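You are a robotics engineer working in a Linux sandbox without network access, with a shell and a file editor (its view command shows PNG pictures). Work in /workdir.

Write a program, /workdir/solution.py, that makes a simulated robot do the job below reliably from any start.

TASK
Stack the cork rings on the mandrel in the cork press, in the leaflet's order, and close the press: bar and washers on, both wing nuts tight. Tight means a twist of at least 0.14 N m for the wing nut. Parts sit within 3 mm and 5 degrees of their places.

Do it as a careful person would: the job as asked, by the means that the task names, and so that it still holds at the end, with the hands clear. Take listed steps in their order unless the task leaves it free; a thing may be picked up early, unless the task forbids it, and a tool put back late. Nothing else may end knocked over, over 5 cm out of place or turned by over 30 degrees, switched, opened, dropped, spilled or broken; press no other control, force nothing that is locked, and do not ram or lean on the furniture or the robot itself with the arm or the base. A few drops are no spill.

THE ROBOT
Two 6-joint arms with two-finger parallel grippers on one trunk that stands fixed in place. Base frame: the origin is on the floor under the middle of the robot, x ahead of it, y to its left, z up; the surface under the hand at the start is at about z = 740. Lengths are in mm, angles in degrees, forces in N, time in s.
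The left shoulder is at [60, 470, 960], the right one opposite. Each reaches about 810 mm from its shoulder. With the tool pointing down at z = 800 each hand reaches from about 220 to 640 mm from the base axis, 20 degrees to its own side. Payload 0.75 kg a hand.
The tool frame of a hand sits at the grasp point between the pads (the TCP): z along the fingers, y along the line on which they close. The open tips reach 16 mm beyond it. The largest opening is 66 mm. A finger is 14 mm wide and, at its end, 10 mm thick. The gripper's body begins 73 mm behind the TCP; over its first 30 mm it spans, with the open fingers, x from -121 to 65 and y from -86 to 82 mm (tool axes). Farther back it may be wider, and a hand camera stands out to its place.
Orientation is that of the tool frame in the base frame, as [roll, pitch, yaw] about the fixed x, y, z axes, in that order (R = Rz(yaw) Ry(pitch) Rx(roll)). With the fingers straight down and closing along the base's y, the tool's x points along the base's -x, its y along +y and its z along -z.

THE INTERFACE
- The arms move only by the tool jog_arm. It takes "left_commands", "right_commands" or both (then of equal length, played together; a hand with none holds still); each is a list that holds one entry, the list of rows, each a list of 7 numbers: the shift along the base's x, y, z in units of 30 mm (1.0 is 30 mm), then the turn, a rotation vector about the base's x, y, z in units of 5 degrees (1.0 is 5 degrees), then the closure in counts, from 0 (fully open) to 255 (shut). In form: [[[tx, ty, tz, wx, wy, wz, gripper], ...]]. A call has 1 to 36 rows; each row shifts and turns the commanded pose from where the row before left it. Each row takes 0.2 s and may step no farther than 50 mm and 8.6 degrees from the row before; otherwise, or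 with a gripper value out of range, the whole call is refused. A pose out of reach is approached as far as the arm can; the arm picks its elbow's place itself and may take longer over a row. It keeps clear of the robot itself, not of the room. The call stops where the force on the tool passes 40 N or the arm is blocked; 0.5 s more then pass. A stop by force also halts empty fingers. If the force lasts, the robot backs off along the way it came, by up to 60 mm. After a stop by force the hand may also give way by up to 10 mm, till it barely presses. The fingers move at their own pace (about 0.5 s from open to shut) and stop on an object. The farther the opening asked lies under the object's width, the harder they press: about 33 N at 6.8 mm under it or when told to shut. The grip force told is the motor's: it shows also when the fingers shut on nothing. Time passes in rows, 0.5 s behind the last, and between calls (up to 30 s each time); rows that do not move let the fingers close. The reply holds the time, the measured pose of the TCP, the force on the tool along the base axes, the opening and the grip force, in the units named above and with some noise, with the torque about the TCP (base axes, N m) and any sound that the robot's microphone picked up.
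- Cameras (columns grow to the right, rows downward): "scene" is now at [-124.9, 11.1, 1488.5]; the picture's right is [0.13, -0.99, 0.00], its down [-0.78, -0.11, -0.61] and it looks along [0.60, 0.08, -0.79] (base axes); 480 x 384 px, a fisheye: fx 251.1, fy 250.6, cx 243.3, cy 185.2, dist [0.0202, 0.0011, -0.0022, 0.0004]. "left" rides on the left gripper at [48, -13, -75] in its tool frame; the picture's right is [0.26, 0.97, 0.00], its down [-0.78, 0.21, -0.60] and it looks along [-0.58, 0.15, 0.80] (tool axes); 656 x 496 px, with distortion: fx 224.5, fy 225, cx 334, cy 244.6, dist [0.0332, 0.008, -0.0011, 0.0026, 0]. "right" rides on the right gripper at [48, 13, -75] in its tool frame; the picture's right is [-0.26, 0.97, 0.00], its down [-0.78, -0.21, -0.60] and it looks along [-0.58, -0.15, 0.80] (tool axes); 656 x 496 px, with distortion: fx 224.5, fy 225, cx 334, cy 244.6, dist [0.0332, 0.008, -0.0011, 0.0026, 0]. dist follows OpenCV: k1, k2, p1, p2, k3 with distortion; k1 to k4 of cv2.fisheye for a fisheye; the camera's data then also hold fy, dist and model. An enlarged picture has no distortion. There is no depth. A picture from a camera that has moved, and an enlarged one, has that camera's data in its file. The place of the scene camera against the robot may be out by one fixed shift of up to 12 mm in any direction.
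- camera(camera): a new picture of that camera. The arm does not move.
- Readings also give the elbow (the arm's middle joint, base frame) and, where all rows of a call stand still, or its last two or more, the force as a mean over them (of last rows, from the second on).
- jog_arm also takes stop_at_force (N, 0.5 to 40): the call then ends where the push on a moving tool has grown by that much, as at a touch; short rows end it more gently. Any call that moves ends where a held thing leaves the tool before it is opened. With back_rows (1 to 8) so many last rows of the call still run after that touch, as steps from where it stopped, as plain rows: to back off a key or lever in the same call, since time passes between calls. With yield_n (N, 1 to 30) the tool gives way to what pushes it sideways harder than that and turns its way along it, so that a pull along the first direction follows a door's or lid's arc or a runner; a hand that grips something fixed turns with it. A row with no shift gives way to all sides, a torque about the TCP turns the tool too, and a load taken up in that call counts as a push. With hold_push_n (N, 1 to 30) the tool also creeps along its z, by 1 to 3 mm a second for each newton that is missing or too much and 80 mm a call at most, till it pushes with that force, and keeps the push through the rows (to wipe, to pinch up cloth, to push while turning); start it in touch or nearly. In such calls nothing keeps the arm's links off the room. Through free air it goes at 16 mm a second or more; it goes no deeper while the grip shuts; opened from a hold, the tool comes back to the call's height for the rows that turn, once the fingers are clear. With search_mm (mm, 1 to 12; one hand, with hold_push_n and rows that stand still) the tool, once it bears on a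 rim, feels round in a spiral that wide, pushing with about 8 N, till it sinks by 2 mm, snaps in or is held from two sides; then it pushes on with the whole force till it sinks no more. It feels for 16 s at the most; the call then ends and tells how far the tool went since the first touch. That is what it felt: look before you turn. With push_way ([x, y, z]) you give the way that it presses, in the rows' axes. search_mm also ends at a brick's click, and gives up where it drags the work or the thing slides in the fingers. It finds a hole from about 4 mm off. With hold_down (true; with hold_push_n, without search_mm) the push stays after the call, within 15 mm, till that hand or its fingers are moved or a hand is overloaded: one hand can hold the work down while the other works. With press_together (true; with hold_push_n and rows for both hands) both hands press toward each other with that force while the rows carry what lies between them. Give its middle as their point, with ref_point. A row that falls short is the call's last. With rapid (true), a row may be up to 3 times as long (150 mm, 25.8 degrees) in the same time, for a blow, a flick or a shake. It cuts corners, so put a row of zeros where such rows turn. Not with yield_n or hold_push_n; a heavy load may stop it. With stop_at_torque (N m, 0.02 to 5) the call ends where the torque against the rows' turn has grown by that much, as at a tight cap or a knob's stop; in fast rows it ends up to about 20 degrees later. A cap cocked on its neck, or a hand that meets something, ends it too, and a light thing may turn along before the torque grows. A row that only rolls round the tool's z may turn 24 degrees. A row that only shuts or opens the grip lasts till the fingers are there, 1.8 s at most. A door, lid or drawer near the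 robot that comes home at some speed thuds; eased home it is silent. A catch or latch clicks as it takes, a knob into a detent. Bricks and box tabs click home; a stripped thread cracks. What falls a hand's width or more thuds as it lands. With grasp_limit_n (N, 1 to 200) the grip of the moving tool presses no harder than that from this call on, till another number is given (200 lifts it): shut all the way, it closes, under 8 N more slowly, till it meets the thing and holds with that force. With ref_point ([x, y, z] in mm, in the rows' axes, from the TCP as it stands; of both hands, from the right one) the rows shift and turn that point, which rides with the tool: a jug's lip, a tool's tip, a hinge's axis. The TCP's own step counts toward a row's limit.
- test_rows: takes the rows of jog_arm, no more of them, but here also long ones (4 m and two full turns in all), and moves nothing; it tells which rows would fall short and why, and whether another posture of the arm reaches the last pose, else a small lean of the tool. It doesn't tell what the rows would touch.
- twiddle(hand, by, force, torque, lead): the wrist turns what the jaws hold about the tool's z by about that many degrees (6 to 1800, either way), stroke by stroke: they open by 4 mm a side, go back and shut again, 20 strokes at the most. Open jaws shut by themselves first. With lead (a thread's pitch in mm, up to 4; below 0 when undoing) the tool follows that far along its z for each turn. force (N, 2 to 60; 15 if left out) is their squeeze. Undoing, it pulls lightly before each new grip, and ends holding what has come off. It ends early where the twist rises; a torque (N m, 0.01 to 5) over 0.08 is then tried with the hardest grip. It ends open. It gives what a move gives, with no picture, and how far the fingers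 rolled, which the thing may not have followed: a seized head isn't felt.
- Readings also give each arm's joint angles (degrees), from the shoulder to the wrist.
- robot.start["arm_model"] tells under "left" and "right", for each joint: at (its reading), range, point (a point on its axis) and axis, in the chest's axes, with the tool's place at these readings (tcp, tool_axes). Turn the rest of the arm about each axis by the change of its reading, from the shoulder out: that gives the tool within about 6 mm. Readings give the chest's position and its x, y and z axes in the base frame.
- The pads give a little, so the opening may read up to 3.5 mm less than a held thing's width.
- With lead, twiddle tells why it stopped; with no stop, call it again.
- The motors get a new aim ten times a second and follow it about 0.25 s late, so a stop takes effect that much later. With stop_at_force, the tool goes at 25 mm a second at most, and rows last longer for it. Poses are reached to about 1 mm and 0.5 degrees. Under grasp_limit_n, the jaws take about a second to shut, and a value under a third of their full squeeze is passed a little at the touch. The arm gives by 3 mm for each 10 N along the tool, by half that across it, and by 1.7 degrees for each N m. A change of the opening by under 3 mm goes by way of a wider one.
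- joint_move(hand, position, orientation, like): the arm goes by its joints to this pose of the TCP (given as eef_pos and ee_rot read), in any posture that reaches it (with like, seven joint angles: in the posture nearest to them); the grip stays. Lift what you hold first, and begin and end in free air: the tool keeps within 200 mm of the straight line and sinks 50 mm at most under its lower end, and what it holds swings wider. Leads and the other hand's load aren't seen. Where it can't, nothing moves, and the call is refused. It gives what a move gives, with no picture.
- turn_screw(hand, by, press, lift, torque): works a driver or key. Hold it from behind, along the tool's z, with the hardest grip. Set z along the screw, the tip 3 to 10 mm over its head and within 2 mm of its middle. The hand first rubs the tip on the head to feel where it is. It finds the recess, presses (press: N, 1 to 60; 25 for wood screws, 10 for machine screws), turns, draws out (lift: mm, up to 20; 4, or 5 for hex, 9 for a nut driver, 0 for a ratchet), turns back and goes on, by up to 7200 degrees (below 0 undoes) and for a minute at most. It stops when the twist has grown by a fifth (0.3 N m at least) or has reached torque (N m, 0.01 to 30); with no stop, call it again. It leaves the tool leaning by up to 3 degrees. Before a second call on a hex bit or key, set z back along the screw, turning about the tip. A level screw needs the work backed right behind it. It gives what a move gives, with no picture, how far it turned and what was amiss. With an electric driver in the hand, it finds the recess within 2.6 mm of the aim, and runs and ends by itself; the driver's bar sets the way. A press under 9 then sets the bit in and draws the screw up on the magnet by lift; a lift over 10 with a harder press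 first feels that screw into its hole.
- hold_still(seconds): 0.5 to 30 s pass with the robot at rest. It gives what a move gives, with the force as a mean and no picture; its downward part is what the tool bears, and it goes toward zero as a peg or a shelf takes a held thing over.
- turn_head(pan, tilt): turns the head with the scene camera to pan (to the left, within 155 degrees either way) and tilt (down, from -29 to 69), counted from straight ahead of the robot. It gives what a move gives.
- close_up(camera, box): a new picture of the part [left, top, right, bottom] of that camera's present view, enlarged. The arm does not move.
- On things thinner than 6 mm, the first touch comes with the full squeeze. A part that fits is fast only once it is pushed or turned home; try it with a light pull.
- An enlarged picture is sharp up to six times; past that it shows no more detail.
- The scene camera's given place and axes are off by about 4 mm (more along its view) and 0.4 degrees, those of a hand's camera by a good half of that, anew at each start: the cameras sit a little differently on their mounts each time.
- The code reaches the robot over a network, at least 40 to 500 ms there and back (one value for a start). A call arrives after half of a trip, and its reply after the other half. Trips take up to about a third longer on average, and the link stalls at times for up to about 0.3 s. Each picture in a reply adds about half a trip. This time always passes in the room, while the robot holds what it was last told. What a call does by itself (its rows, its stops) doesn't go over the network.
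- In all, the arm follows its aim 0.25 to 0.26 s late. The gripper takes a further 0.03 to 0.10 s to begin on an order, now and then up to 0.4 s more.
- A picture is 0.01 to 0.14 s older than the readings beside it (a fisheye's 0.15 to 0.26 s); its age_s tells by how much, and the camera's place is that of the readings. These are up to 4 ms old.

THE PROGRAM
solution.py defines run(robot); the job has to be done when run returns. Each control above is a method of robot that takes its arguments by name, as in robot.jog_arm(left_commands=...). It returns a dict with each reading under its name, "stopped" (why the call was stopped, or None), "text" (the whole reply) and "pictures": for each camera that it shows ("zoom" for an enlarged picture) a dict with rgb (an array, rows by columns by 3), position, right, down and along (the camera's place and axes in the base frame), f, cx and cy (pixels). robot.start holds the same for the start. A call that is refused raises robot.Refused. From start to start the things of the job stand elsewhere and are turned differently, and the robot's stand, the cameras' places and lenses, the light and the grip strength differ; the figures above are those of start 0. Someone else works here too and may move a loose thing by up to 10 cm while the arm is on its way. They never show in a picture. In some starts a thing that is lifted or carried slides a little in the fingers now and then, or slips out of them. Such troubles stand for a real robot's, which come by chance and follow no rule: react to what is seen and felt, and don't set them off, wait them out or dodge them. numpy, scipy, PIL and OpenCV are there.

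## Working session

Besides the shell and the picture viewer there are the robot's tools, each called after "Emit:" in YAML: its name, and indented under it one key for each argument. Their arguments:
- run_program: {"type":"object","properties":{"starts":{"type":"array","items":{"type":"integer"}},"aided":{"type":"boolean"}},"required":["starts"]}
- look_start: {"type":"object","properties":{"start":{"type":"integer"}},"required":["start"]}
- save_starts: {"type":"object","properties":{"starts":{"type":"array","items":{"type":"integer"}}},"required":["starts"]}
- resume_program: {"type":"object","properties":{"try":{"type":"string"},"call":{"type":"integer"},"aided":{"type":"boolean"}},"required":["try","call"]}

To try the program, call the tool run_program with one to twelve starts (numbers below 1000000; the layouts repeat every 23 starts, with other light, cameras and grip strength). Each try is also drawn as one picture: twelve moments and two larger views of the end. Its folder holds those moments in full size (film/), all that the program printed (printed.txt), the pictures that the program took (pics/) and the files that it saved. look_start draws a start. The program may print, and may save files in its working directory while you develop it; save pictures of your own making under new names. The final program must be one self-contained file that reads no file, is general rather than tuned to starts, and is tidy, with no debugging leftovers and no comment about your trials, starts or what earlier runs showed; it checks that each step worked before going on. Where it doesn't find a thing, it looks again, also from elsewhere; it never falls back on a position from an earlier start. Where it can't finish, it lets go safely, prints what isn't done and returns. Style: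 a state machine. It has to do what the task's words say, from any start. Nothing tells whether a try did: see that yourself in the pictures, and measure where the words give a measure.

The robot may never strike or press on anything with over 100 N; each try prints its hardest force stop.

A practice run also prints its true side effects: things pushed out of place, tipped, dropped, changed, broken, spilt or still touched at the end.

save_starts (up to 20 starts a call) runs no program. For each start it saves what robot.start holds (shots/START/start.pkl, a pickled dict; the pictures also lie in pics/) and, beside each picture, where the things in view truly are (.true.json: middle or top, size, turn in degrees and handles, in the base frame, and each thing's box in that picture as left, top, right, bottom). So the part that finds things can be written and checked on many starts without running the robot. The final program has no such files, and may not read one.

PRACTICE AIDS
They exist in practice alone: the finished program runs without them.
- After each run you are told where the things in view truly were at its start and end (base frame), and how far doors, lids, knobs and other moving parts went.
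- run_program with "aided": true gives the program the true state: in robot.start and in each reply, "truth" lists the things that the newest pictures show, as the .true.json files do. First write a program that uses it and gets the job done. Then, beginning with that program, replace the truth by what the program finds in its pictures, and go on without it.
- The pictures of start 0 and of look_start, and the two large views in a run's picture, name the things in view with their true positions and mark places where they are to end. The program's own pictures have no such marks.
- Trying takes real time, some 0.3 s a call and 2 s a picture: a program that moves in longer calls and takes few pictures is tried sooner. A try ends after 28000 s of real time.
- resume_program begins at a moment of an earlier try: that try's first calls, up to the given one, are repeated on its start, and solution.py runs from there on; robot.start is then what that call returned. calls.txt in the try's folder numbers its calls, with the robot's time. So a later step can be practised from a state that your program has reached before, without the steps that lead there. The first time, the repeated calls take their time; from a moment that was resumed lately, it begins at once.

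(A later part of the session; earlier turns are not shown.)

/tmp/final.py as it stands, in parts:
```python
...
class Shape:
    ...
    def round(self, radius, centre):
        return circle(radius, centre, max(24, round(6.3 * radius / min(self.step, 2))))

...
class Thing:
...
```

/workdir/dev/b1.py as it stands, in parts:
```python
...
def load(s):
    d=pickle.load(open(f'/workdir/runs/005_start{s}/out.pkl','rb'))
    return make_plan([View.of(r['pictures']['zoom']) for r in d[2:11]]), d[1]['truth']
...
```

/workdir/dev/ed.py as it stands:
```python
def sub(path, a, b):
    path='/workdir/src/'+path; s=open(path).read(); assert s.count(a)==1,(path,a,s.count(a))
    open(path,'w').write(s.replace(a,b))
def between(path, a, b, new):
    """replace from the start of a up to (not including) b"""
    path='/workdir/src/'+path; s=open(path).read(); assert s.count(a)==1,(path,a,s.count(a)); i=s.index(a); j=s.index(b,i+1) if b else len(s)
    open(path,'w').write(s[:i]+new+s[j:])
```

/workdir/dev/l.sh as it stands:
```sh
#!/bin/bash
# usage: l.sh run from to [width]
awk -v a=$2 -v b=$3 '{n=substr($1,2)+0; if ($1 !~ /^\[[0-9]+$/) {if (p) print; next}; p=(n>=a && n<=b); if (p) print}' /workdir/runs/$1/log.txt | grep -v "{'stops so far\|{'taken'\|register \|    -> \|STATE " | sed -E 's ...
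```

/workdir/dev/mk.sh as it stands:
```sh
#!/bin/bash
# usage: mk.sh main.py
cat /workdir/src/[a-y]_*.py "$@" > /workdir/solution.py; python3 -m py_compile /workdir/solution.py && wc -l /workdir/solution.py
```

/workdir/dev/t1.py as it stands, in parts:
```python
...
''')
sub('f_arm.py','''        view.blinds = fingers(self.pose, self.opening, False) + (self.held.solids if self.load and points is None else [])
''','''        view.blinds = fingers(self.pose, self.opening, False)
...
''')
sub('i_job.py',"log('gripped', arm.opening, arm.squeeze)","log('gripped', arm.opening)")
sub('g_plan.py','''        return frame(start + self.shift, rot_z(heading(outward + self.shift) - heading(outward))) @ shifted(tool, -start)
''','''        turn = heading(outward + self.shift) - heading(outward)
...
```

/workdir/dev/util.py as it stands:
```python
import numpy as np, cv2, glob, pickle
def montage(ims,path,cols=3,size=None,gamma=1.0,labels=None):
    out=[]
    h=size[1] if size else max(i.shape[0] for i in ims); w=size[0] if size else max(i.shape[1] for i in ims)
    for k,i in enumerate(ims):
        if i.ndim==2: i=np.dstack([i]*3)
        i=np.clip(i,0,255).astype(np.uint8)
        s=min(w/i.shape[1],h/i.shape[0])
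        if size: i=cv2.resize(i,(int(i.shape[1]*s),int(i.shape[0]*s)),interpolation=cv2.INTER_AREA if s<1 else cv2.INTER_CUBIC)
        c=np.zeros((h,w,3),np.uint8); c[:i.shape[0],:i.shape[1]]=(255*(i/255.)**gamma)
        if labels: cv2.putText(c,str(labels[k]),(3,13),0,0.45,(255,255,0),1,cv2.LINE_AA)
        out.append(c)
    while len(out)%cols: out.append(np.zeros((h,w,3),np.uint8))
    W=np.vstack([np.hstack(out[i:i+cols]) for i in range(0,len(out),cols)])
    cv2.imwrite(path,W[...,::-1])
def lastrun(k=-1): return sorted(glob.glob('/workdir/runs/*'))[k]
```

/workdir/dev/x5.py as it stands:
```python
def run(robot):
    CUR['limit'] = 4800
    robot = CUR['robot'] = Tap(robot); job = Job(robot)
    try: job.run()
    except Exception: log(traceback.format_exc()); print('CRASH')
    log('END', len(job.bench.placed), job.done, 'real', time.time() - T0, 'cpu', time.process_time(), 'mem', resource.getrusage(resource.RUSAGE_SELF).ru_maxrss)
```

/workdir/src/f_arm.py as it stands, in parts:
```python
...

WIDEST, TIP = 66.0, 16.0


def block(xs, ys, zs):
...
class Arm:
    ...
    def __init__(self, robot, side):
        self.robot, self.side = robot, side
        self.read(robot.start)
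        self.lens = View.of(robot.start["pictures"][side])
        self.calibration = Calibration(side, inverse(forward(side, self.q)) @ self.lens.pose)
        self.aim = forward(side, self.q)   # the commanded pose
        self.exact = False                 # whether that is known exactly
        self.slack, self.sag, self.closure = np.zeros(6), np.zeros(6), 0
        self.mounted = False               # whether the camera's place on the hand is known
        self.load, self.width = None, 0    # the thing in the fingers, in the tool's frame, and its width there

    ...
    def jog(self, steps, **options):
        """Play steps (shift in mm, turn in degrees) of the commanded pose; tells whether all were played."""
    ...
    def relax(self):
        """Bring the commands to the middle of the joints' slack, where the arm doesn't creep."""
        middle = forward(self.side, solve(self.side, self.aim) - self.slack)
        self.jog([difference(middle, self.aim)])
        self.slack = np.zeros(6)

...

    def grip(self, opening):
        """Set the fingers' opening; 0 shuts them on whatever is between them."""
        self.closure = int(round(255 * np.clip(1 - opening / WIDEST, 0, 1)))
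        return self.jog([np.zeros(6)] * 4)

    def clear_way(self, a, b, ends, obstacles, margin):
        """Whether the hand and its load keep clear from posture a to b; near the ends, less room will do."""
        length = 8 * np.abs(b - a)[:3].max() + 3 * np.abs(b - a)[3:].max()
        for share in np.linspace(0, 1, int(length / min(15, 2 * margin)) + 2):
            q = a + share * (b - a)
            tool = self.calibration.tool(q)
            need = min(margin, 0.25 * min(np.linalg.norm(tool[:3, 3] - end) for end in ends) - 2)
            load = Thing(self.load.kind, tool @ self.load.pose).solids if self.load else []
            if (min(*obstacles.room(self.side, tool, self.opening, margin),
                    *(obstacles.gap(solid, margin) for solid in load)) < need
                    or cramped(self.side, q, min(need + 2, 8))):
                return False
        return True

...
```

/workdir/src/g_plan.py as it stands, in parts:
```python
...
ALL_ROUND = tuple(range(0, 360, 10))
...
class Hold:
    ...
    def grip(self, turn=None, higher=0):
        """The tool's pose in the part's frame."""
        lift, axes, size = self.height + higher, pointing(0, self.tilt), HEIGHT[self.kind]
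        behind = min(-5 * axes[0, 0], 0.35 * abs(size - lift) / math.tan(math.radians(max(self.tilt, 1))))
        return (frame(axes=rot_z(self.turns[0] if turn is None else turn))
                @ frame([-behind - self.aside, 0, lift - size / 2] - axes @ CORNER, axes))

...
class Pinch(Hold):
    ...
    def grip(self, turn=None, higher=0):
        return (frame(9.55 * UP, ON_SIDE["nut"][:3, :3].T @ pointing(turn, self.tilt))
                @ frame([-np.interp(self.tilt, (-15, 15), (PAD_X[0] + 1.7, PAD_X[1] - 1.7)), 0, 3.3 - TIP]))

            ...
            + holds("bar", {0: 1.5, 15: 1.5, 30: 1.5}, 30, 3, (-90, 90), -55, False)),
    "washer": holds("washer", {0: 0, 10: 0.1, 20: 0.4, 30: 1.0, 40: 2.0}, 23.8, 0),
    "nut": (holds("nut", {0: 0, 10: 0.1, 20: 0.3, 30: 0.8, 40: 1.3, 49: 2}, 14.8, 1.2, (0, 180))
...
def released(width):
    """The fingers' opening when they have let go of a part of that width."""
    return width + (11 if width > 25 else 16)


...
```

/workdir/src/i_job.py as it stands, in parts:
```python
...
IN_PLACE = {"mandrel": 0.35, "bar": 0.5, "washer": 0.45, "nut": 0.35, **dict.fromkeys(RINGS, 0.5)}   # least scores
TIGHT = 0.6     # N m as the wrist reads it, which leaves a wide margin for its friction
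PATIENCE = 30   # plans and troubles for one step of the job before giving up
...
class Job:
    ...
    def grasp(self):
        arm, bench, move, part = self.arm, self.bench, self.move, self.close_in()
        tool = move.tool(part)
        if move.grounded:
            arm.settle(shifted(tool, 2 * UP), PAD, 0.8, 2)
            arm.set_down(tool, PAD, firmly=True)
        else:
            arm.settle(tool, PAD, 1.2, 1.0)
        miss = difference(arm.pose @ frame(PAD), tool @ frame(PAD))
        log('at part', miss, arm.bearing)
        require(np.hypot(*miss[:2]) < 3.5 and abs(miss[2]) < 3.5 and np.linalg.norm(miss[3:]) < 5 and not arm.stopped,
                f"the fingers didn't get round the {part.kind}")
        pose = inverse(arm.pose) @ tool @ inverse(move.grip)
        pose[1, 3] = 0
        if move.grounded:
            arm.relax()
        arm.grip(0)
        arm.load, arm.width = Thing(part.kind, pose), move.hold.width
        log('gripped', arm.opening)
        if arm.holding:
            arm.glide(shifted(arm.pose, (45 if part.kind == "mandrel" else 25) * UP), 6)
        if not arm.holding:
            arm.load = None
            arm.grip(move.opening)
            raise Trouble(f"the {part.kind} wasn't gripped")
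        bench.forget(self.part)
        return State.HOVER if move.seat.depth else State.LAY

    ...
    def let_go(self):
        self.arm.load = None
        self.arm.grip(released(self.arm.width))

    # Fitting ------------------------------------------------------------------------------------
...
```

```bash
cd /workdir/dev; grep -c "passed its limit" ../runs/036_*/log.txt ../runs/035_*/log.txt; python3 - <<'E'
import numpy as np
np.set_printoptions(precision=1,suppress=True,linewidth=220)
R=np.load('/tmp/R.npy')
X=R[(R[:,5]==12)&(R[:,4]==1)]
print(X[:,[3,7,10,12,13,18,19,20,21,23,24]])
E
cat ed.py
```

```text
../runs/036_start23/log.txt:0
../runs/036_start63/log.txt:0
../runs/036_start71/log.txt:0
../runs/036_start80/log.txt:0
../runs/036_start81/log.txt:0
../runs/036_start86/log.txt:0
../runs/035_start71/log.txt:0
../runs/035_start74/log.txt:0
../runs/035_start80/log.txt:0
../runs/035_start81/log.txt:0
../runs/035_start86/log.txt:0
../runs/035_start90/log.txt:0
[[ 0.   9.9  0.3  5.4  0.7 22.9 22.8  5.6 -0.1 -0.9  1.5]
 [10.   9.3 -0.4  4.8 -1.9 22.8 22.8  5.1 -0.1 -0.3  1.4]
 [20.   9.4 -0.5  1.6 -1.6 22.9 22.9  1.7 -0.2  0.5  1.1]
 [ 0.   9.4  0.   6.6 -0.1 22.9 22.8  7.2 -0.  -1.1  2. ]
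 [40.   8.2 -0.1  3.2 -0.7 22.9 22.9  4.5 -0.3  0.9  1.6]
 [40.   7.3 -0.4  5.5 -1.1 22.9 22.9  5.7 -0.3  0.9  0.8]
 [20.   9.6  0.  -1.2 -0.3 22.4 22.4 -1.3  0.   0.1  2. ]
 [30.   8.5 -1.1  0.2  0.9 22.8 22.8  0.3 -0.2  0.8  1.1]
 [10.   9.2 -0.1  4.2 -0.7 22.6 22.6  4.1 -0.1 -0.1  2.4]
 [10.   7.2 -0.6  4.7  0.  22.9 22.9  5.8  0.  -0.8  2.6]
 [10.  16.1  0.6  6.4 -0.1 23.  23.   6.4 -0.1  0.3  2. ]
 [40.  10.3 -0.6  3.3 -1.8 22.6 22.6  5.8 -0.3  0.9  1.1]
 [ 0.  11.7 -0.7  7.   0.8 22.9 22.8  7.6 -0.1 -0.8  0.6]
 [ 0.  11.9 -0.   6.2  0.1 22.9 22.9  6.3 -0.1 -0.9  0.4]
 [ 0.   9.2  0.3  2.7 -1.1 23.3 23.4  3.6 -0.1 -1.1  0.4]
 [40.   7.9 -0.1  3.3  1.1 22.5 22.5  3.1 -0.3  0.8  0.9]
 [40.   7.6 -1.1 -2.2  1.5  0.  -1.   0.   0.   0.   0. ]
 [40.   8.6  0.1  6.3 -1.6 22.8 22.8  8.  -0.3  1.1  0.7]
 [40.  10.2  0.1  1.9 -1.6 22.6 22.6  1.3 -0.3  0.9  1. ]
 [30.   9.1 -0.7 -0.7 -0.1  0.  -1.   0.   0.   0.   0. ]
 [ 0.   8.4 -0.5  2.2  0.4 22.6 22.6  2.3 -0.1  0.3  1.8]
 [20.  10.8  0.4  2.  -0.2 22.8 22.7  3.4 -0.2  0.8  2.4]
 [20.   7.5 -0.3  1.7  0.6 22.3 22.3  0.9 -0.1  0.5  1.3]
 [20.   9.7 -0.5  5.3 -0.6 22.5 22.5  5.4 -0.1  0.6  0.4]
 [20.  14.  -0.2  5.4 -0.9 22.6 22.6  4.8 -0.1  0.7  1.3]
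 [20.   7.4 -0.1  0.2 -2.5 22.7 22.7  0.3 -0.2 -0.3  1.1]
 [40.   9.6  0.   4.7 -0.8 22.6 22.6  4.9 -0.2  0.7  1.2]
 [40.   8.  -0.2  0.  -0.  22.5 22.5  0.4 -0.4  0.8  0.8]
 [ 0.   9.6  0.7  0.9 -0.2 22.6 22.6  1.6 -0.  -1.2  1.2]
 [10.   8.1 -0.3  4.2  0.7 22.9 22.9  4.  -0.1 -0.2  1.6]
 [10.  11.4 -0.   3.7  0.6 22.7 22.7  3.7 -0.  -0.3  1.6]
 [30.   8.3  0.1  2.9  0.1 22.4 22.4  3.1 -0.2  0.7  0.9]]
def sub(path, a, b):
    path='/workdir/src/'+path; s=open(path).read(); assert s.count(a)==1,(path,a,s.count(a))
    open(path,'w').write(s.replace(a,b))
def between(path, a, b, new):
    """replace from the start of a up to (not including) b"""
    path='/workdir/src/'+path; s=open(path).read(); assert s.count(a)==1,(path,a,s.count(a)); i=s.index(a); j=s.index(b,i+1) if b else len(s)
    open(path,'w').write(s[:i]+new+s[j:])
```

```bash
cd /workdir/dev; cat > e1.py <<'E'
from ed import *
sub('f_arm.py','WIDEST, TIP = 66.0, 16.0\n','WIDEST, TIP = 66.0, 16.0\nUNLIMITED = 200   # the limit on the grip that lifts any limit\n')
sub('f_arm.py','''        self.slack, self.sag, self.closure = np.zeros(6), np.zeros(6), 0
''','''        self.slack, self.sag = np.zeros(6), np.zeros(6)
        self.closure, self.squeeze = 0, UNLIMITED
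''')
between('f_arm.py','    def grip(self, opening):','    def clear_way','''    def grip(self, opening, squeeze=UNLIMITED):
        """Set the fingers' opening; 0 shuts them on whatever is between them, with that force at most."""
        options = {"grasp_limit_n": squeeze} if squeeze != self.squeeze else {}
        self.closure, self.squeeze = int(round(255 * np.clip(1 - opening / WIDEST, 0, 1))), squeeze
        return self.jog([np.zeros(6)] * (4 if squeeze == UNLIMITED else 8), **options)

''')
sub('g_plan.py','{0: 0, 10: 0.1, 20: 0.4, 30: 1.0, 40: 2.0}, 23.8, 0),','{0: 0, 10: 0.1, 20: 0.4, 30: 1.0, 40: 2.0}, 23.8, 0, ALL_ROUND, 1),')
sub('i_job.py','''TIGHT = 0.6 ''','''SQUEEZE = {"washer": 12}   # N; a harder grip makes so thin a part spring out of the fingers
TIGHT = 0.6 ''')
sub('i_job.py','''        if move.grounded:
            arm.relax()
        arm.grip(0)
        arm.load, arm.width = Thing(part.kind, pose), move.hold.width
''','''        arm.grip(0, SQUEEZE.get(part.kind, UNLIMITED))
        arm.load, arm.width = Thing(part.kind, pose), move.hold.width
        if move.grounded:
            arm.relax()
''')
sub('i_job.py','''        self.arm.load = None
        self.arm.grip(released(self.arm.width))
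''','''        self.arm.load = None
        self.arm.grip(released(self.arm.width), self.arm.squeeze)
''')
E
python3 e1.py; cd ..; dev/mk.sh dev/hooks.py dev/x5.py; python3 dev/fin.py
cat dev/lg.sh dev/w.sh; ls runs | tail -8; df -h /workdir | tail -1
```

```text
2884 /workdir/solution.py
unused var higher in grip
unused var part in levels
2786 lines
#!/bin/bash
# usage: lg.sh runprefix  -> brief
for d in /workdir/runs/$1*; do echo "== $d"; grep -E "TROUBLE|Traceback|Error|END |TURNED| ! " $d/log.txt | grep -v "taken.: ..}" | cut -c1-${2:-170} | head -${3:-14}; done
for f in /workdir/runs/$1_*/log.txt; do awk -v f=$(basename $(dirname $f)|sed 's/.*start//') '/MOVE/{m=$0;d=""} /  down /{d=d" "$NF} /at part/{a=$0} /TROUBLE|thud/{print f,$0} /gripped/&&!/TROUBLE/{gsub(/\[ */,"[",m); sub(/.*MOVE /,"",m); sub(/ to .*/,"",m); sub(/.*at part/,"",a); g=$0; sub(/.*gripped/,"",g); print f,$1,m,"|",a,"|",d,"|",g}' $f; done | sed -E 's/ +/ /g; s/\[ /[/g; s/ washer/ W/; s/ 23.8 0 / /; s/([0-9]{2,3})\.[0-9]* ?([] ])/\1\2/g'
036_start80
036_start81
036_start86
037_start63
037_start71
037_start74
037_start81
037_start86
/dev/vda        252G  4.0G   78G   5% /
```

```bash
cd /workdir; sed -i 's/4800/3700/' dev/x5.py; dev/mk.sh dev/hooks.py dev/x5.py
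```

```text
2884 /workdir/solution.py
```

Emit:
run_program:
  starts: [93,96,98,99,100,104]

```text
start 93: the program ran to its end; ended at 1734 s after 993 calls; force stops 0; side effects: none; picture: runs/038_start93/film.png
truly, at the start (base frame, mm): burl cork ring middle [591.0, 445.0, 746.0], turned -141.0 degrees; burl cork ring middle [327.0, 75.0, 746.0], turned 105.0 degrees; trim cork ring middle [318.0, 133.0, 743.0], turned -108.0 degrees; plain cork ring middle [270.0, 236.0, 746.0], turned -123.0 degrees; plain cork ring middle [461.0, 520.0, 746.0], turned 109.0 degrees; plain cork ring middle [340.0, 275.0, 757.0], turned -125.0 degrees; trim cork ring middle [514.0, 100.0, 743.0], turned 40.0 degrees; plain cork ring middle [424.0, 126.0, 750.0], turned -13.0 degrees; plain cork ring middle [552.0, 176.0, 746.0], turned 104.0 degrees; plain cork ring middle [319.0, 469.0, 746.0], turned -150.0 degrees; trim cork ring middle [569.0, 304.0, 743.0], turned -55.0 degrees; burl cork ring middle [474.0, 390.0, 758.0], turned 86.0 degrees; steel mandrel middle [460.0, -324.0, 836.0], turned 97.0 degrees; press bar middle [504.0, -145.0, 752.0], turned 47.0 degrees; wide washer middle [385.0, -373.0, 746.0], turned -90.0 degrees; wide washer middle [333.0, -96.0, 741.0], turned 90.0 degrees
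truly, at the end (base frame, mm): burl cork ring middle [425.0, 20.0, 776.0], turned -83.0 degrees; burl cork ring middle [425.0, 20.0, 789.0], turned 90.0 degrees; trim cork ring middle [425.0, 20.0, 887.0], turned -38.0 degrees; plain cork ring middle [425.0, 20.0, 833.0], turned -41.0 degrees; plain cork ring middle [425.0, 20.0, 820.0], turned 109.0 degrees; plain cork ring middle [425.0, 20.0, 877.0], turned 88.0 degrees; trim cork ring middle [425.0, 20.0, 842.0], turned 64.0 degrees; plain cork ring middle [425.0, 20.0, 865.0], turned 8.0 degrees; plain cork ring middle [425.0, 20.0, 808.0], turned 66.0 degrees; plain cork ring middle [425.0, 20.0, 852.0], turned -127.0 degrees; trim cork ring middle [425.0, 20.0, 798.0], turned -95.0 degrees; burl cork ring middle [425.0, 20.0, 896.0], turned -71.0 degrees; steel mandrel middle [425.0, 20.0, 832.0], turned 0.0 degrees; press bar middle [425.0, 19.0, 909.0], turned 89.0 degrees; wide washer middle [425.0, 78.0, 917.0], turned 111.0 degrees; wide washer middle [425.0, -39.0, 917.0], turned 49.0 degrees
The press is stacked and closed.

start 96: the program ran to its end; ended at 1180 s after 614 calls; force stops 0; side effects: none; picture: runs/038_start96/film.png
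truly, at the start (base frame, mm): burl cork ring middle [654.0, 352.0, 746.0], turned -68.0 degrees; burl cork ring middle [501.0, 353.0, 754.0], turned 20.0 degrees; trim cork ring middle [419.0, 50.0, 743.0], turned 2.0 degrees; plain cork ring middle [715.0, 290.0, 746.0], turned 90.0 degrees; plain cork ring middle [418.0, -53.0, 746.0], turned -157.0 degrees; plain cork ring middle [620.0, 49.0, 746.0], turned 74.0 degrees; trim cork ring middle [506.0, 97.0, 743.0], turned 127.0 degrees; plain cork ring middle [418.0, 340.0, 751.0], turned -16.0 degrees; plain cork ring middle [511.0, 295.0, 754.0], turned 47.0 degrees; plain cork ring middle [366.0, 229.0, 746.0], turned 160.0 degrees; trim cork ring middle [401.0, 397.0, 743.0], turned -16.0 degrees; burl cork ring middle [545.0, 432.0, 746.0], turned -83.0 degrees; steel mandrel middle [617.0, -380.0, 836.0], turned 92.0 degrees; press bar middle [469.0, -485.0, 747.0], turned -56.0 degrees; wide washer middle [540.0, -151.0, 741.0], turned 41.0 degrees; wide washer middle [423.0, 14.0, 741.0], turned -5.0 degrees
truly, at the end (base frame, mm): burl cork ring middle [525.0, -30.0, 896.0], turned -148.0 degrees; plain cork ring middle [525.0, -30.0, 852.0], turned 42.0 degrees; plain cork ring middle [525.0, -30.0, 808.0], turned -150.0 degrees; plain cork ring middle [526.0, -30.0, 877.0], turned 85.0 degrees; trim cork ring middle [525.0, -30.0, 842.0], turned 165.0 degrees; plain cork ring middle [525.0, -30.0, 864.0], turned 88.0 degrees; plain cork ring middle [525.0, -30.0, 820.0], turned 133.0 degrees; plain cork ring middle [525.0, -30.0, 833.0], turned 48.0 degrees; trim cork ring middle [526.0, -30.0, 886.0], turned 30.0 degrees; steel mandrel middle [525.0, -30.0, 832.0], turned 150.0 degrees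; press bar middle [525.0, -31.0, 909.0], turned 90.0 degrees; wide washer middle [525.0, 28.0, 917.0], turned -6.0 degrees; wing nut middle [645.0, -274.0, 757.0], turned -67.0 degrees
Not done: nut, tightening the wing nuts (there is no way to take the nut).

start 98: the program ran to its end; ended at 1858 s after 1121 calls; force stops 0; side effects: none; picture: runs/038_start98/film.png
truly, at the start (base frame, mm): burl cork ring middle [599.0, 212.0, 746.0], turned 40.0 degrees; burl cork ring middle [340.0, -33.0, 746.0], turned -27.0 degrees; trim cork ring middle [614.0, -111.0, 743.0], turned -81.0 degrees; plain cork ring middle [373.0, 120.0, 759.0], turned 131.0 degrees; plain cork ring middle [285.0, 308.0, 746.0], turned 79.0 degrees; plain cork ring middle [280.0, -206.0, 746.0], turned 74.0 degrees; trim cork ring middle [531.0, -80.0, 743.0], turned 105.0 degrees; plain cork ring middle [529.0, 106.0, 752.0], turned -24.0 degrees; plain cork ring middle [462.0, 173.0, 754.0], turned -45.0 degrees; plain cork ring middle [526.0, -186.0, 746.0], turned -34.0 degrees; trim cork ring middle [271.0, 111.0, 743.0], turned -89.0 degrees; burl cork ring middle [468.0, 69.0, 754.0], turned -69.0 degrees; steel mandrel middle [491.0, -470.0, 836.0], turned 90.0 degrees; press bar middle [511.0, -320.0, 755.0], turned 135.0 degrees; wide washer middle [492.0, -257.0, 741.0], turned -125.0 degrees; wing nut middle [275.0, -408.0, 749.0], turned -31.0 degrees
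truly, at the end (base frame, mm): burl cork ring middle [425.0, -130.0, 896.0], turned -52.0 degrees; burl cork ring middle [425.0, -130.0, 776.0], turned -33.0 degrees; trim cork ring middle [425.0, -130.0, 798.0], turned -122.0 degrees; plain cork ring middle [425.0, -130.0, 833.0], turned 65.0 degrees; plain cork ring middle [425.0, -130.0, 877.0], turned 151.0 degrees; plain cork ring middle [425.0, -130.0, 808.0], turned 64.0 degrees; trim cork ring middle [425.0, -130.0, 842.0], turned 116.0 degrees; plain cork ring middle [425.0, -130.0, 864.0], turned -72.0 degrees; plain cork ring middle [425.0, -130.0, 852.0], turned -157.0 degrees; plain cork ring middle [425.0, -130.0, 820.0], turned -1.0 degrees; trim cork ring middle [425.0, -130.0, 887.0], turned -149.0 degrees; burl cork ring middle [425.0, -130.0, 789.0], turned -98.0 degrees; steel mandrel middle [425.0, -130.0, 832.0], turned 0.0 degrees; press bar middle [426.0, -129.0, 909.0], turned -90.0 degrees; wide washer middle [425.0, -72.0, 917.0], turned -160.0 degrees; wide washer middle [425.0, -188.0, 917.0], turned -80.0 degrees
The press is stacked and closed.

start 99: the program ran to its end; ended at 1841 s after 994 calls; force stops 0; side effects: none; picture: runs/038_start99/film.png
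truly, at the start (base frame, mm): burl cork ring middle [351.0, 238.0, 760.0], turned -13.0 degrees; burl cork ring middle [482.0, 396.0, 746.0], turned -99.0 degrees; trim cork ring middle [561.0, -7.0, 743.0], turned -12.0 degrees; plain cork ring middle [459.0, 70.0, 746.0], turned 110.0 degrees; plain cork ring middle [281.0, 365.0, 757.0], turned 13.0 degrees; plain cork ring middle [268.0, 37.0, 746.0], turned -119.0 degrees; trim cork ring middle [565.0, 290.0, 743.0], turned -70.0 degrees; plain cork ring middle [324.0, 160.0, 754.0], turned -119.0 degrees; plain cork ring middle [312.0, 421.0, 746.0], turned -153.0 degrees; plain cork ring middle [459.0, 242.0, 751.0], turned -175.0 degrees; trim cork ring middle [421.0, 331.0, 755.0], turned -97.0 degrees; burl cork ring middle [371.0, -139.0, 750.0], turned 110.0 degrees; steel mandrel middle [423.0, -360.0, 836.0], turned 88.0 degrees; press bar middle [488.0, -126.0, 747.0], turned -148.0 degrees; wide washer middle [283.0, 87.0, 741.0], turned 171.0 degrees; wide washer middle [331.0, -146.0, 741.0], turned 22.0 degrees
truly, at the end (base frame, mm): burl cork ring middle [375.0, -30.0, 776.0], turned -86.0 degrees; burl cork ring middle [375.0, -30.0, 789.0], turned 7.0 degrees; trim cork ring middle [375.0, -29.0, 886.0], turned 21.0 degrees; plain cork ring middle [375.0, -30.0, 820.0], turned 119.0 degrees; plain cork ring middle [375.0, -29.0, 852.0], turned -169.0 degrees; plain cork ring middle [375.0, -29.0, 877.0], turned 163.0 degrees; trim cork ring middle [375.0, -30.0, 842.0], turned -70.0 degrees; plain cork ring middle [375.0, -30.0, 833.0], turned 134.0 degrees; plain cork ring middle [375.0, -29.0, 864.0], turned -119.0 degrees; plain cork ring middle [375.0, -30.0, 808.0], turned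 103.0 degrees; trim cork ring middle [375.0, -30.0, 798.0], turned -3.0 degrees; burl cork ring middle [374.0, -29.0, 896.0], turned 27.0 degrees; steel mandrel middle [375.0, -30.0, 832.0], turned -30.0 degrees; press bar middle [376.0, -30.0, 909.0], turned -90.0 degrees; wide washer middle [374.0, 28.0, 917.0], turned -150.0 degrees; wide washer middle [375.0, -88.0, 917.0], turned 173.0 degrees
The press is stacked and closed.

start 100: the program ran to its end; ended at 1781 s after 1066 calls; force stops 0; side effects: none; picture: runs/038_start100/film.png
truly, at the start (base frame, mm): burl cork ring middle [401.0, 504.0, 746.0], turned -20.0 degrees; burl cork ring middle [461.0, 208.0, 753.0], turned 32.0 degrees; trim cork ring middle [265.0, 146.0, 743.0], turned -80.0 degrees; plain cork ring middle [344.0, 150.0, 746.0], turned -46.0 degrees; plain cork ring middle [600.0, 533.0, 746.0], turned -135.0 degrees; plain cork ring middle [316.0, 70.0, 746.0], turned -93.0 degrees; trim cork ring middle [345.0, 261.0, 754.0], turned 60.0 degrees; plain cork ring middle [289.0, 516.0, 746.0], turned -25.0 degrees; plain cork ring middle [521.0, 70.0, 746.0], turned -48.0 degrees; plain cork ring middle [412.0, 370.0, 754.0], turned -80.0 degrees; trim cork ring middle [519.0, 289.0, 754.0], turned -116.0 degrees; burl cork ring middle [316.0, -1.0, 746.0], turned -79.0 degrees; steel mandrel middle [440.0, -300.0, 836.0], turned 75.0 degrees; press bar middle [567.0, -69.0, 747.0], turned 89.0 degrees; wide washer middle [479.0, 123.0, 741.0], turned -101.0 degrees; wide washer middle [359.0, -222.0, 749.0], turned 18.0 degrees
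truly, at the end (base frame, mm): burl cork ring middle [425.0, 70.0, 789.0], turned -120.0 degrees; burl cork ring middle [425.0, 70.0, 896.0], turned 67.0 degrees; trim cork ring middle [425.0, 70.0, 886.0], turned -2.0 degrees; plain cork ring middle [425.0, 70.0, 833.0], turned -154.0 degrees; plain cork ring middle [425.0, 70.0, 808.0], turned 166.0 degrees; plain cork ring middle [425.0, 70.0, 820.0], turned -116.0 degrees; trim cork ring middle [425.0, 70.0, 842.0], turned 167.0 degrees; plain cork ring middle [425.0, 70.0, 864.0], turned 18.0 degrees; plain cork ring middle [425.0, 70.0, 877.0], turned -22.0 degrees; plain cork ring middle [425.0, 70.0, 852.0], turned -119.0 degrees; trim cork ring middle [425.0, 70.0, 798.0], turned -152.0 degrees; burl cork ring middle [425.0, 70.0, 776.0], turned -78.0 degrees; steel mandrel middle [425.0, 70.0, 832.0], turned -30.0 degrees; press bar middle [424.0, 70.0, 909.0], turned 90.0 degrees; wide washer middle [425.0, 128.0, 917.0], turned 110.0 degrees; wide washer middle [425.0, 12.0, 917.0], turned 111.0 degrees
The press is stacked and closed.

start 104: the program ran to its end; ended at 1874 s after 974 calls; force stops 0; side effects: none; picture: runs/038_start104/film.png
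truly, at the start (base frame, mm): burl cork ring middle [341.0, 321.0, 746.0], turned 152.0 degrees; burl cork ring middle [554.0, 128.0, 746.0], turned -33.0 degrees; trim cork ring middle [368.0, 3.0, 743.0], turned -59.0 degrees; plain cork ring middle [354.0, 140.0, 746.0], turned -20.0 degrees; plain cork ring middle [530.0, 331.0, 759.0], turned 157.0 degrees; plain cork ring middle [581.0, 36.0, 746.0], turned 135.0 degrees; trim cork ring middle [489.0, 243.0, 751.0], turned 100.0 degrees; plain cork ring middle [700.0, 408.0, 746.0], turned 125.0 degrees; plain cork ring middle [436.0, 220.0, 758.0], turned 91.0 degrees; plain cork ring middle [644.0, 210.0, 746.0], turned -170.0 degrees; trim cork ring middle [331.0, 221.0, 743.0], turned 134.0 degrees; burl cork ring middle [329.0, -72.0, 746.0], turned 16.0 degrees; steel mandrel middle [633.0, -313.0, 836.0], turned 85.0 degrees; press bar middle [614.0, -192.0, 763.0], turned -109.0 degrees; wide washer middle [363.0, -388.0, 741.0], turned 40.0 degrees; wide washer middle [549.0, -241.0, 749.0], turned -89.0 degrees
truly, at the end (base frame, mm): burl cork ring middle [475.0, 21.0, 896.0], turned 42.0 degrees; burl cork ring middle [475.0, 20.0, 789.0], turned 48.0 degrees; trim cork ring middle [475.0, 20.0, 798.0], turned -61.0 degrees; plain cork ring middle [475.0, 20.0, 820.0], turned -60.0 degrees; plain cork ring middle [475.0, 21.0, 852.0], turned -160.0 degrees; plain cork ring middle [475.0, 21.0, 864.0], turned -145.0 degrees; trim cork ring middle [475.0, 20.0, 842.0], turned 119.0 degrees; plain cork ring middle [475.0, 21.0, 877.0], turned 149.0 degrees; plain cork ring middle [475.0, 20.0, 808.0], turned 50.0 degrees; plain cork ring middle [475.0, 20.0, 833.0], turned 152.0 degrees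; trim cork ring middle [475.0, 21.0, 886.0], turned 32.0 degrees; burl cork ring middle [475.0, 20.0, 776.0], turned -121.0 degrees; steel mandrel middle [475.0, 20.0, 832.0], turned 120.0 degrees; press bar middle [474.0, 19.0, 909.0], turned -90.0 degrees; wide washer middle [475.0, 78.0, 917.0], turned 141.0 degrees; wide washer middle [475.0, -38.0, 917.0], turned -41.0 degrees
The press is stacked and closed.
```

```bash
cd /workdir; dev/lg.sh 038 170 16
```

```text
== /workdir/runs/038_start100
[88 190s] TROUBLE the mandrel didn't go on
[132 263s]    ! jog_arm {'heard': 'thud'}
[445 791s] TROUBLE the burl didn't go on
[554 1011s]    ! jog_arm {'stopped': 'stopped in row 5 (left hand): the held thing left the tool; the commanded pose is now the measured one', 'stopped in row 5 (left han
[554 1011s] TROUBLE the washer slipped
[566 1025s] TROUBLE the washer isn't in its place
[966 1652s]    ! jog_arm {'stopped': 'stopped in row 3 (left hand): the held thing left the tool; the commanded pose is now the measured one', 'stopped in row 3 (left han
[1029 1732s]    ! jog_arm {'stopped': 'stopped in row 3 (left hand): the held thing left the tool; the commanded pose is now the measured one', 'stopped in row 3 (left ha
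[1056 1766s]    ! jog_arm {'stopped': 'stopped in row 3 (left hand): the held thing left the tool; the commanded pose is now the measured one', 'stopped in row 3 (left ha
[1066 1781s] END 18 True real 1849.71 cpu 323.54 mem 349532
== /workdir/runs/038_start104
[280 563s] TROUBLE the plain isn't where it was seen
[965 1858s]    ! jog_arm {'stopped': 'stopped in row 3 (right hand): the held thing left the tool; the commanded pose is now the measured one', 'stopped in row 3 (right h
[974 1874s] END 18 True real 1780.88 cpu 264.35 mem 343620
== /workdir/runs/038_start93
[76 171s] TROUBLE the mandrel didn't go on
[91 192s] TROUBLE the mandrel didn't go on
[134 267s] TROUBLE the burl didn't go on
[349 625s] TROUBLE the plain didn't go on
[493 878s]    ! jog_arm {'stopped': 'stopped in row 9 (right hand): the held thing left the tool; the commanded pose is now the measured one', 'stopped in row 9 (right ha
[493 878s] TROUBLE the hand couldn't get there
[912 1612s]    ! jog_arm {'stopped': 'stopped in row 3 (right hand): the held thing left the tool; the commanded pose is now the measured one', 'stopped in row 3 (right h
[952 1670s]    ! jog_arm {'stopped': 'stopped in row 3 (left hand): the held thing left the tool; the commanded pose is now the measured one', 'stopped in row 3 (left han
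[983 1717s]    ! jog_arm {'stopped': 'stopped in row 3 (right hand): the held thing left the tool; the commanded pose is now the measured one', 'stopped in row 3 (right h
[993 1734s] END 18 True real 1639.96 cpu 244.15 mem 339132
== /workdir/runs/038_start96
[13 8s] TROUBLE the press or its boards weren't found
[379 685s] TROUBLE the plain didn't go on
[558 981s] TROUBLE there is no way to take the nut
[565 992s] TROUBLE there is no way to take the nut
[578 1032s] TROUBLE there is no way to take the nut
[583 1072s] TROUBLE there is no way to take the nut
[596 1104s] TROUBLE there is no way to take the nut
[601 1144s] TROUBLE there is no way to take the nut
[614 1177s] TROUBLE there is no way to take the nut
[614 1177s] END 17 False real 1470.56 cpu 332.34 mem 349016
== /workdir/runs/038_start98
[74 159s] TROUBLE the mandrel didn't go on
[106 204s] TROUBLE the burl didn't go on
[217 384s] TROUBLE the plain didn't go on
[227 396s] TROUBLE the plain didn't go on
[237 409s] TROUBLE the plain didn't go on
[247 422s] TROUBLE the plain didn't go on
[258 437s] TROUBLE the plain didn't go on
[632 1111s]    ! jog_arm {'stopped': 'stopped in row 6 (right hand): the held thing left the tool; the commanded pose is now the measured one', 'stopped in row 6 (right h
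[632 1111s] TROUBLE the hand couldn't get there
[855 1479s] TROUBLE the fingers didn't get astride the nut
[1053 1771s]    ! jog_arm {'stopped': 'stopped in row 3 (right hand): the held thing left the tool; the commanded pose is now the measured one', 'stopped in row 3 (right 
[1087 1812s]    ! jog_arm {'stopped': 'stopped in row 3 (right hand): the held thing left the tool; the commanded pose is now the measured one', 'stopped in row 3 (right 
[1111 1843s]    ! jog_arm {'stopped': 'stopped in row 3 (right hand): the held thing left the tool; the commanded pose is now the measured one', 'stopped in row 3 (right 
[1121 1858s] END 18 True real 1812.85 cpu 299.9 mem 346572
== /workdir/runs/038_start99
[87 234s] TROUBLE the mandrel didn't go on
[585 1138s] TROUBLE the nut lies otherwise than it seemed
[614 1283s] TROUBLE the nut didn't take the thread
[628 1306s] TROUBLE the nut didn't take the thread
[963 1797s]    ! jog_arm {'stopped': 'stopped in row 3 (right hand): the held thing left the tool; the commanded pose is now the measured one', 'stopped in row 3 (right h
[984 1824s]    ! jog_arm {'stopped': 'stopped in row 3 (right hand): the held thing left the tool; the commanded pose is now the measured one', 'stopped in row 3 (right h
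[994 1841s] END 18 True real 1936.09 cpu 419.21 mem 263528
```

```bash
cd /workdir; dev/l.sh 038_start96 530 620 260 | grep -v "STATE\|register\|->" | cut -c1-250 | head -60; ls runs/038_start96/ov | tail -15; ls runs/038_start96/ck | tail -5; cat dev/lib.py; cat dev/show.py
```

```text
531 fitted washer 0.77 [-0.44 -0.14 0.83] 919.18 0.13 -70.11
531 PLACED washer 16 0.77 [-0.44 -0.14 0.83 0.13 0.02 0.]
531 move nut 1.27 [1.27] 0.78
531 MOVE right nut [371.16 -227.3 744.75] 3.0 20 0 14.8 28.8 0 to [528.52 -84.84 923.85]
537 sight nut 0.64 [0.39 -0.44 -0.7 -0.32 -2.86 -0.07] [371.55 -227.74 744.05] 0.2
539 sight nut 0.66 [-0.65 -0.14 0.42 -0.09 0.81 -0.13] [370.9 -227.88 744.48] 0.91
540 at part [0.21 0.04 0.27 -0.07 -0.21 -0.05] -0.44
541 gripped 13.1
547 inspect 0.7 [-0.22 -0.17 0.83 -0.1 -0.66 -0.14] 13.1
547 mouth 0.64 39 [-0.11 0.08 -0.]
548 near [-0.73 0.23 5.25] 2.34
554 pull 1.23 -15.06 [0.01 -3.35 0.7 -0.04 -0.54 0.13]
558 fitted nut 0.52 [-0.02 -0.02 -0.89] 929.8 0.52 -0.78
558 PLACED nut 17 0.52 [-0.02 -0.02 -0.89 0.43 0.43 139.33]
558 move nut inf [inf inf inf] 1.51
558 TROUBLE there is no way to take the nut
565 swept [819.14 -88.59 744.] [('nut', 736.0, -58.0, 744.0, 1, 0.63)]
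565 move nut inf [inf inf inf] 1.51
565 TROUBLE there is no way to take the nut
578 found [('nut', 750.0, -165.0, 746.0, 18, 0.64)] missing []
578 move nut inf [inf inf inf] 1.51
578 TROUBLE there is no way to take the nut
583 swept [750.11 -165.08 744.] [('nut', 873.0, -86.0, 750.0, 124, 0.67)]
583 move nut inf [inf inf inf] 1.51
583 TROUBLE there is no way to take the nut
596 found [('nut', 750.0, -165.0, 746.0, 18, 0.64)] missing []
596 move nut inf [inf inf inf] 1.51
596 TROUBLE there is no way to take the nut
601 swept [750.19 -165.06 744.] [('nut', 815.0, -50.0, 749.0, 123, 0.67)]
601 move nut inf [inf inf inf] 1.51
601 TROUBLE there is no way to take the nut
614 found [('nut', 750.0, -165.0, 746.0, 18, 0.63)] missing []
614 TROUBLE there is no way to take the nut
614 END 17 False real 1470.56 cpu 332.34 mem 349016
0509_sight.jpg
0519_wide.jpg
0520_held.jpg
0531_fitted.jpg
0537_sight.jpg
0539_sight.jpg
0546_wide.jpg
0547_held.jpg
0558_fitted.jpg
0565_sweep.jpg
0578_search.jpg
0583_sweep.jpg
0596_search.jpg
0601_sweep.jpg
0614_search.jpg
0596_CHOOSE.pkl
0596_SWEEP.pkl
0601_CHOOSE.pkl
0614_CHOOSE.pkl
0614_FINISH.pkl
import glob, pickle, sys, time, json
for _f in sorted(glob.glob('/workdir/src/[a-y]_*.py')):
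    exec(compile(open(_f).read(), _f, 'exec'), globals())
from util import montage, lastrun
np.set_printoptions(precision=2, suppress=True, linewidth=200)
def overlay(view, pts, box=None, k=2, cols=((0,255,255),(255,0,255),(0,255,0),(255,255,0)), gamma=1.0):
    im = view.rgb
    if box is None: box = (0, 0, im.shape[1], im.shape[0])
    box = [int(b) for b in box]
    M = np.float32([[k,0,-box[0]*k+(k-1)/2],[0,k,-box[1]*k+(k-1)/2]])
    im = cv2.warpAffine(im, M, (int((box[2]-box[0])*k), int((box[3]-box[1])*k)), flags=cv2.INTER_CUBIC)
    im = (255*(np.clip(im,0,255)/255.)**gamma).astype(np.uint8)
    for i, P in enumerate(pts):
        for u in (np.asarray(P).reshape(-1,2)-box[:2])*k+(k-1)/2:
            if np.abs(u).max()<1e4: cv2.circle(im, tuple(np.round(u*8).astype(int)), 6, cols[i%len(cols)], -1, cv2.LINE_AA, 3)
    return im
exec(open('/workdir/dev/hooks.py').read())
class _R: start={}
def ck(path): return load(_R(),path)
def pic(path):
    f=sorted(glob.glob('/workdir/runs/'+path+'*.json'))[-1]; j=json.load(open(f)); j['rgb']=cv2.imread(f[:-4]+'png')[...,::-1]; return View.of(j)
def log(*a): print(*a)
@cache
def _pics(run):
    calls=[int(l.split()[0]) for l in open(f'/workdir/runs/{run}/calls.txt') if l.split()[-1] in ('camera','close_up')]
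    F=sorted((f for f in glob.glob(f'/workdir/runs/{run}/pics/*.json') if not os.path.basename(f).startswith('000')),key=lambda f:int(os.path.basename(f).split('_')[0]))
    return dict(zip(calls[::-1],F[::-1])) if len(calls)>len(F) else dict(zip(calls,F))
def picn(run,n):
    f=_pics(run)[n]; j=json.load(open(f)); j['rgb']=np.ascontiguousarray(cv2.imread(f[:-4]+'png')[...,::-1]); return View.of(j)
import sys,glob,cv2,os
from util import *
# usage: show.py run_glob [pattern] [from] [to] [cols]
a=sys.argv[1:]; R=sorted(glob.glob('/workdir/runs/'+(a[0] if a else '*')))[-1]
F=[f for f in sorted(glob.glob(R+'/ov/*'+(a[1] if len(a)>1 else '')+'*')) if len(a)<3 or int(a[2])<=int(os.path.basename(f)[:4])<=int(a[3])]
cols=int(a[4]) if len(a)>4 else 3; w={2:656,3:560,4:440,5:360,6:300}[cols]
montage([cv2.imread(f)[...,::-1] for f in F],'/workdir/pics/a.jpg',cols,(w,int(w*.765)),labels=[os.path.basename(f)[:-4] for f in F]); print(R,len(F))
```

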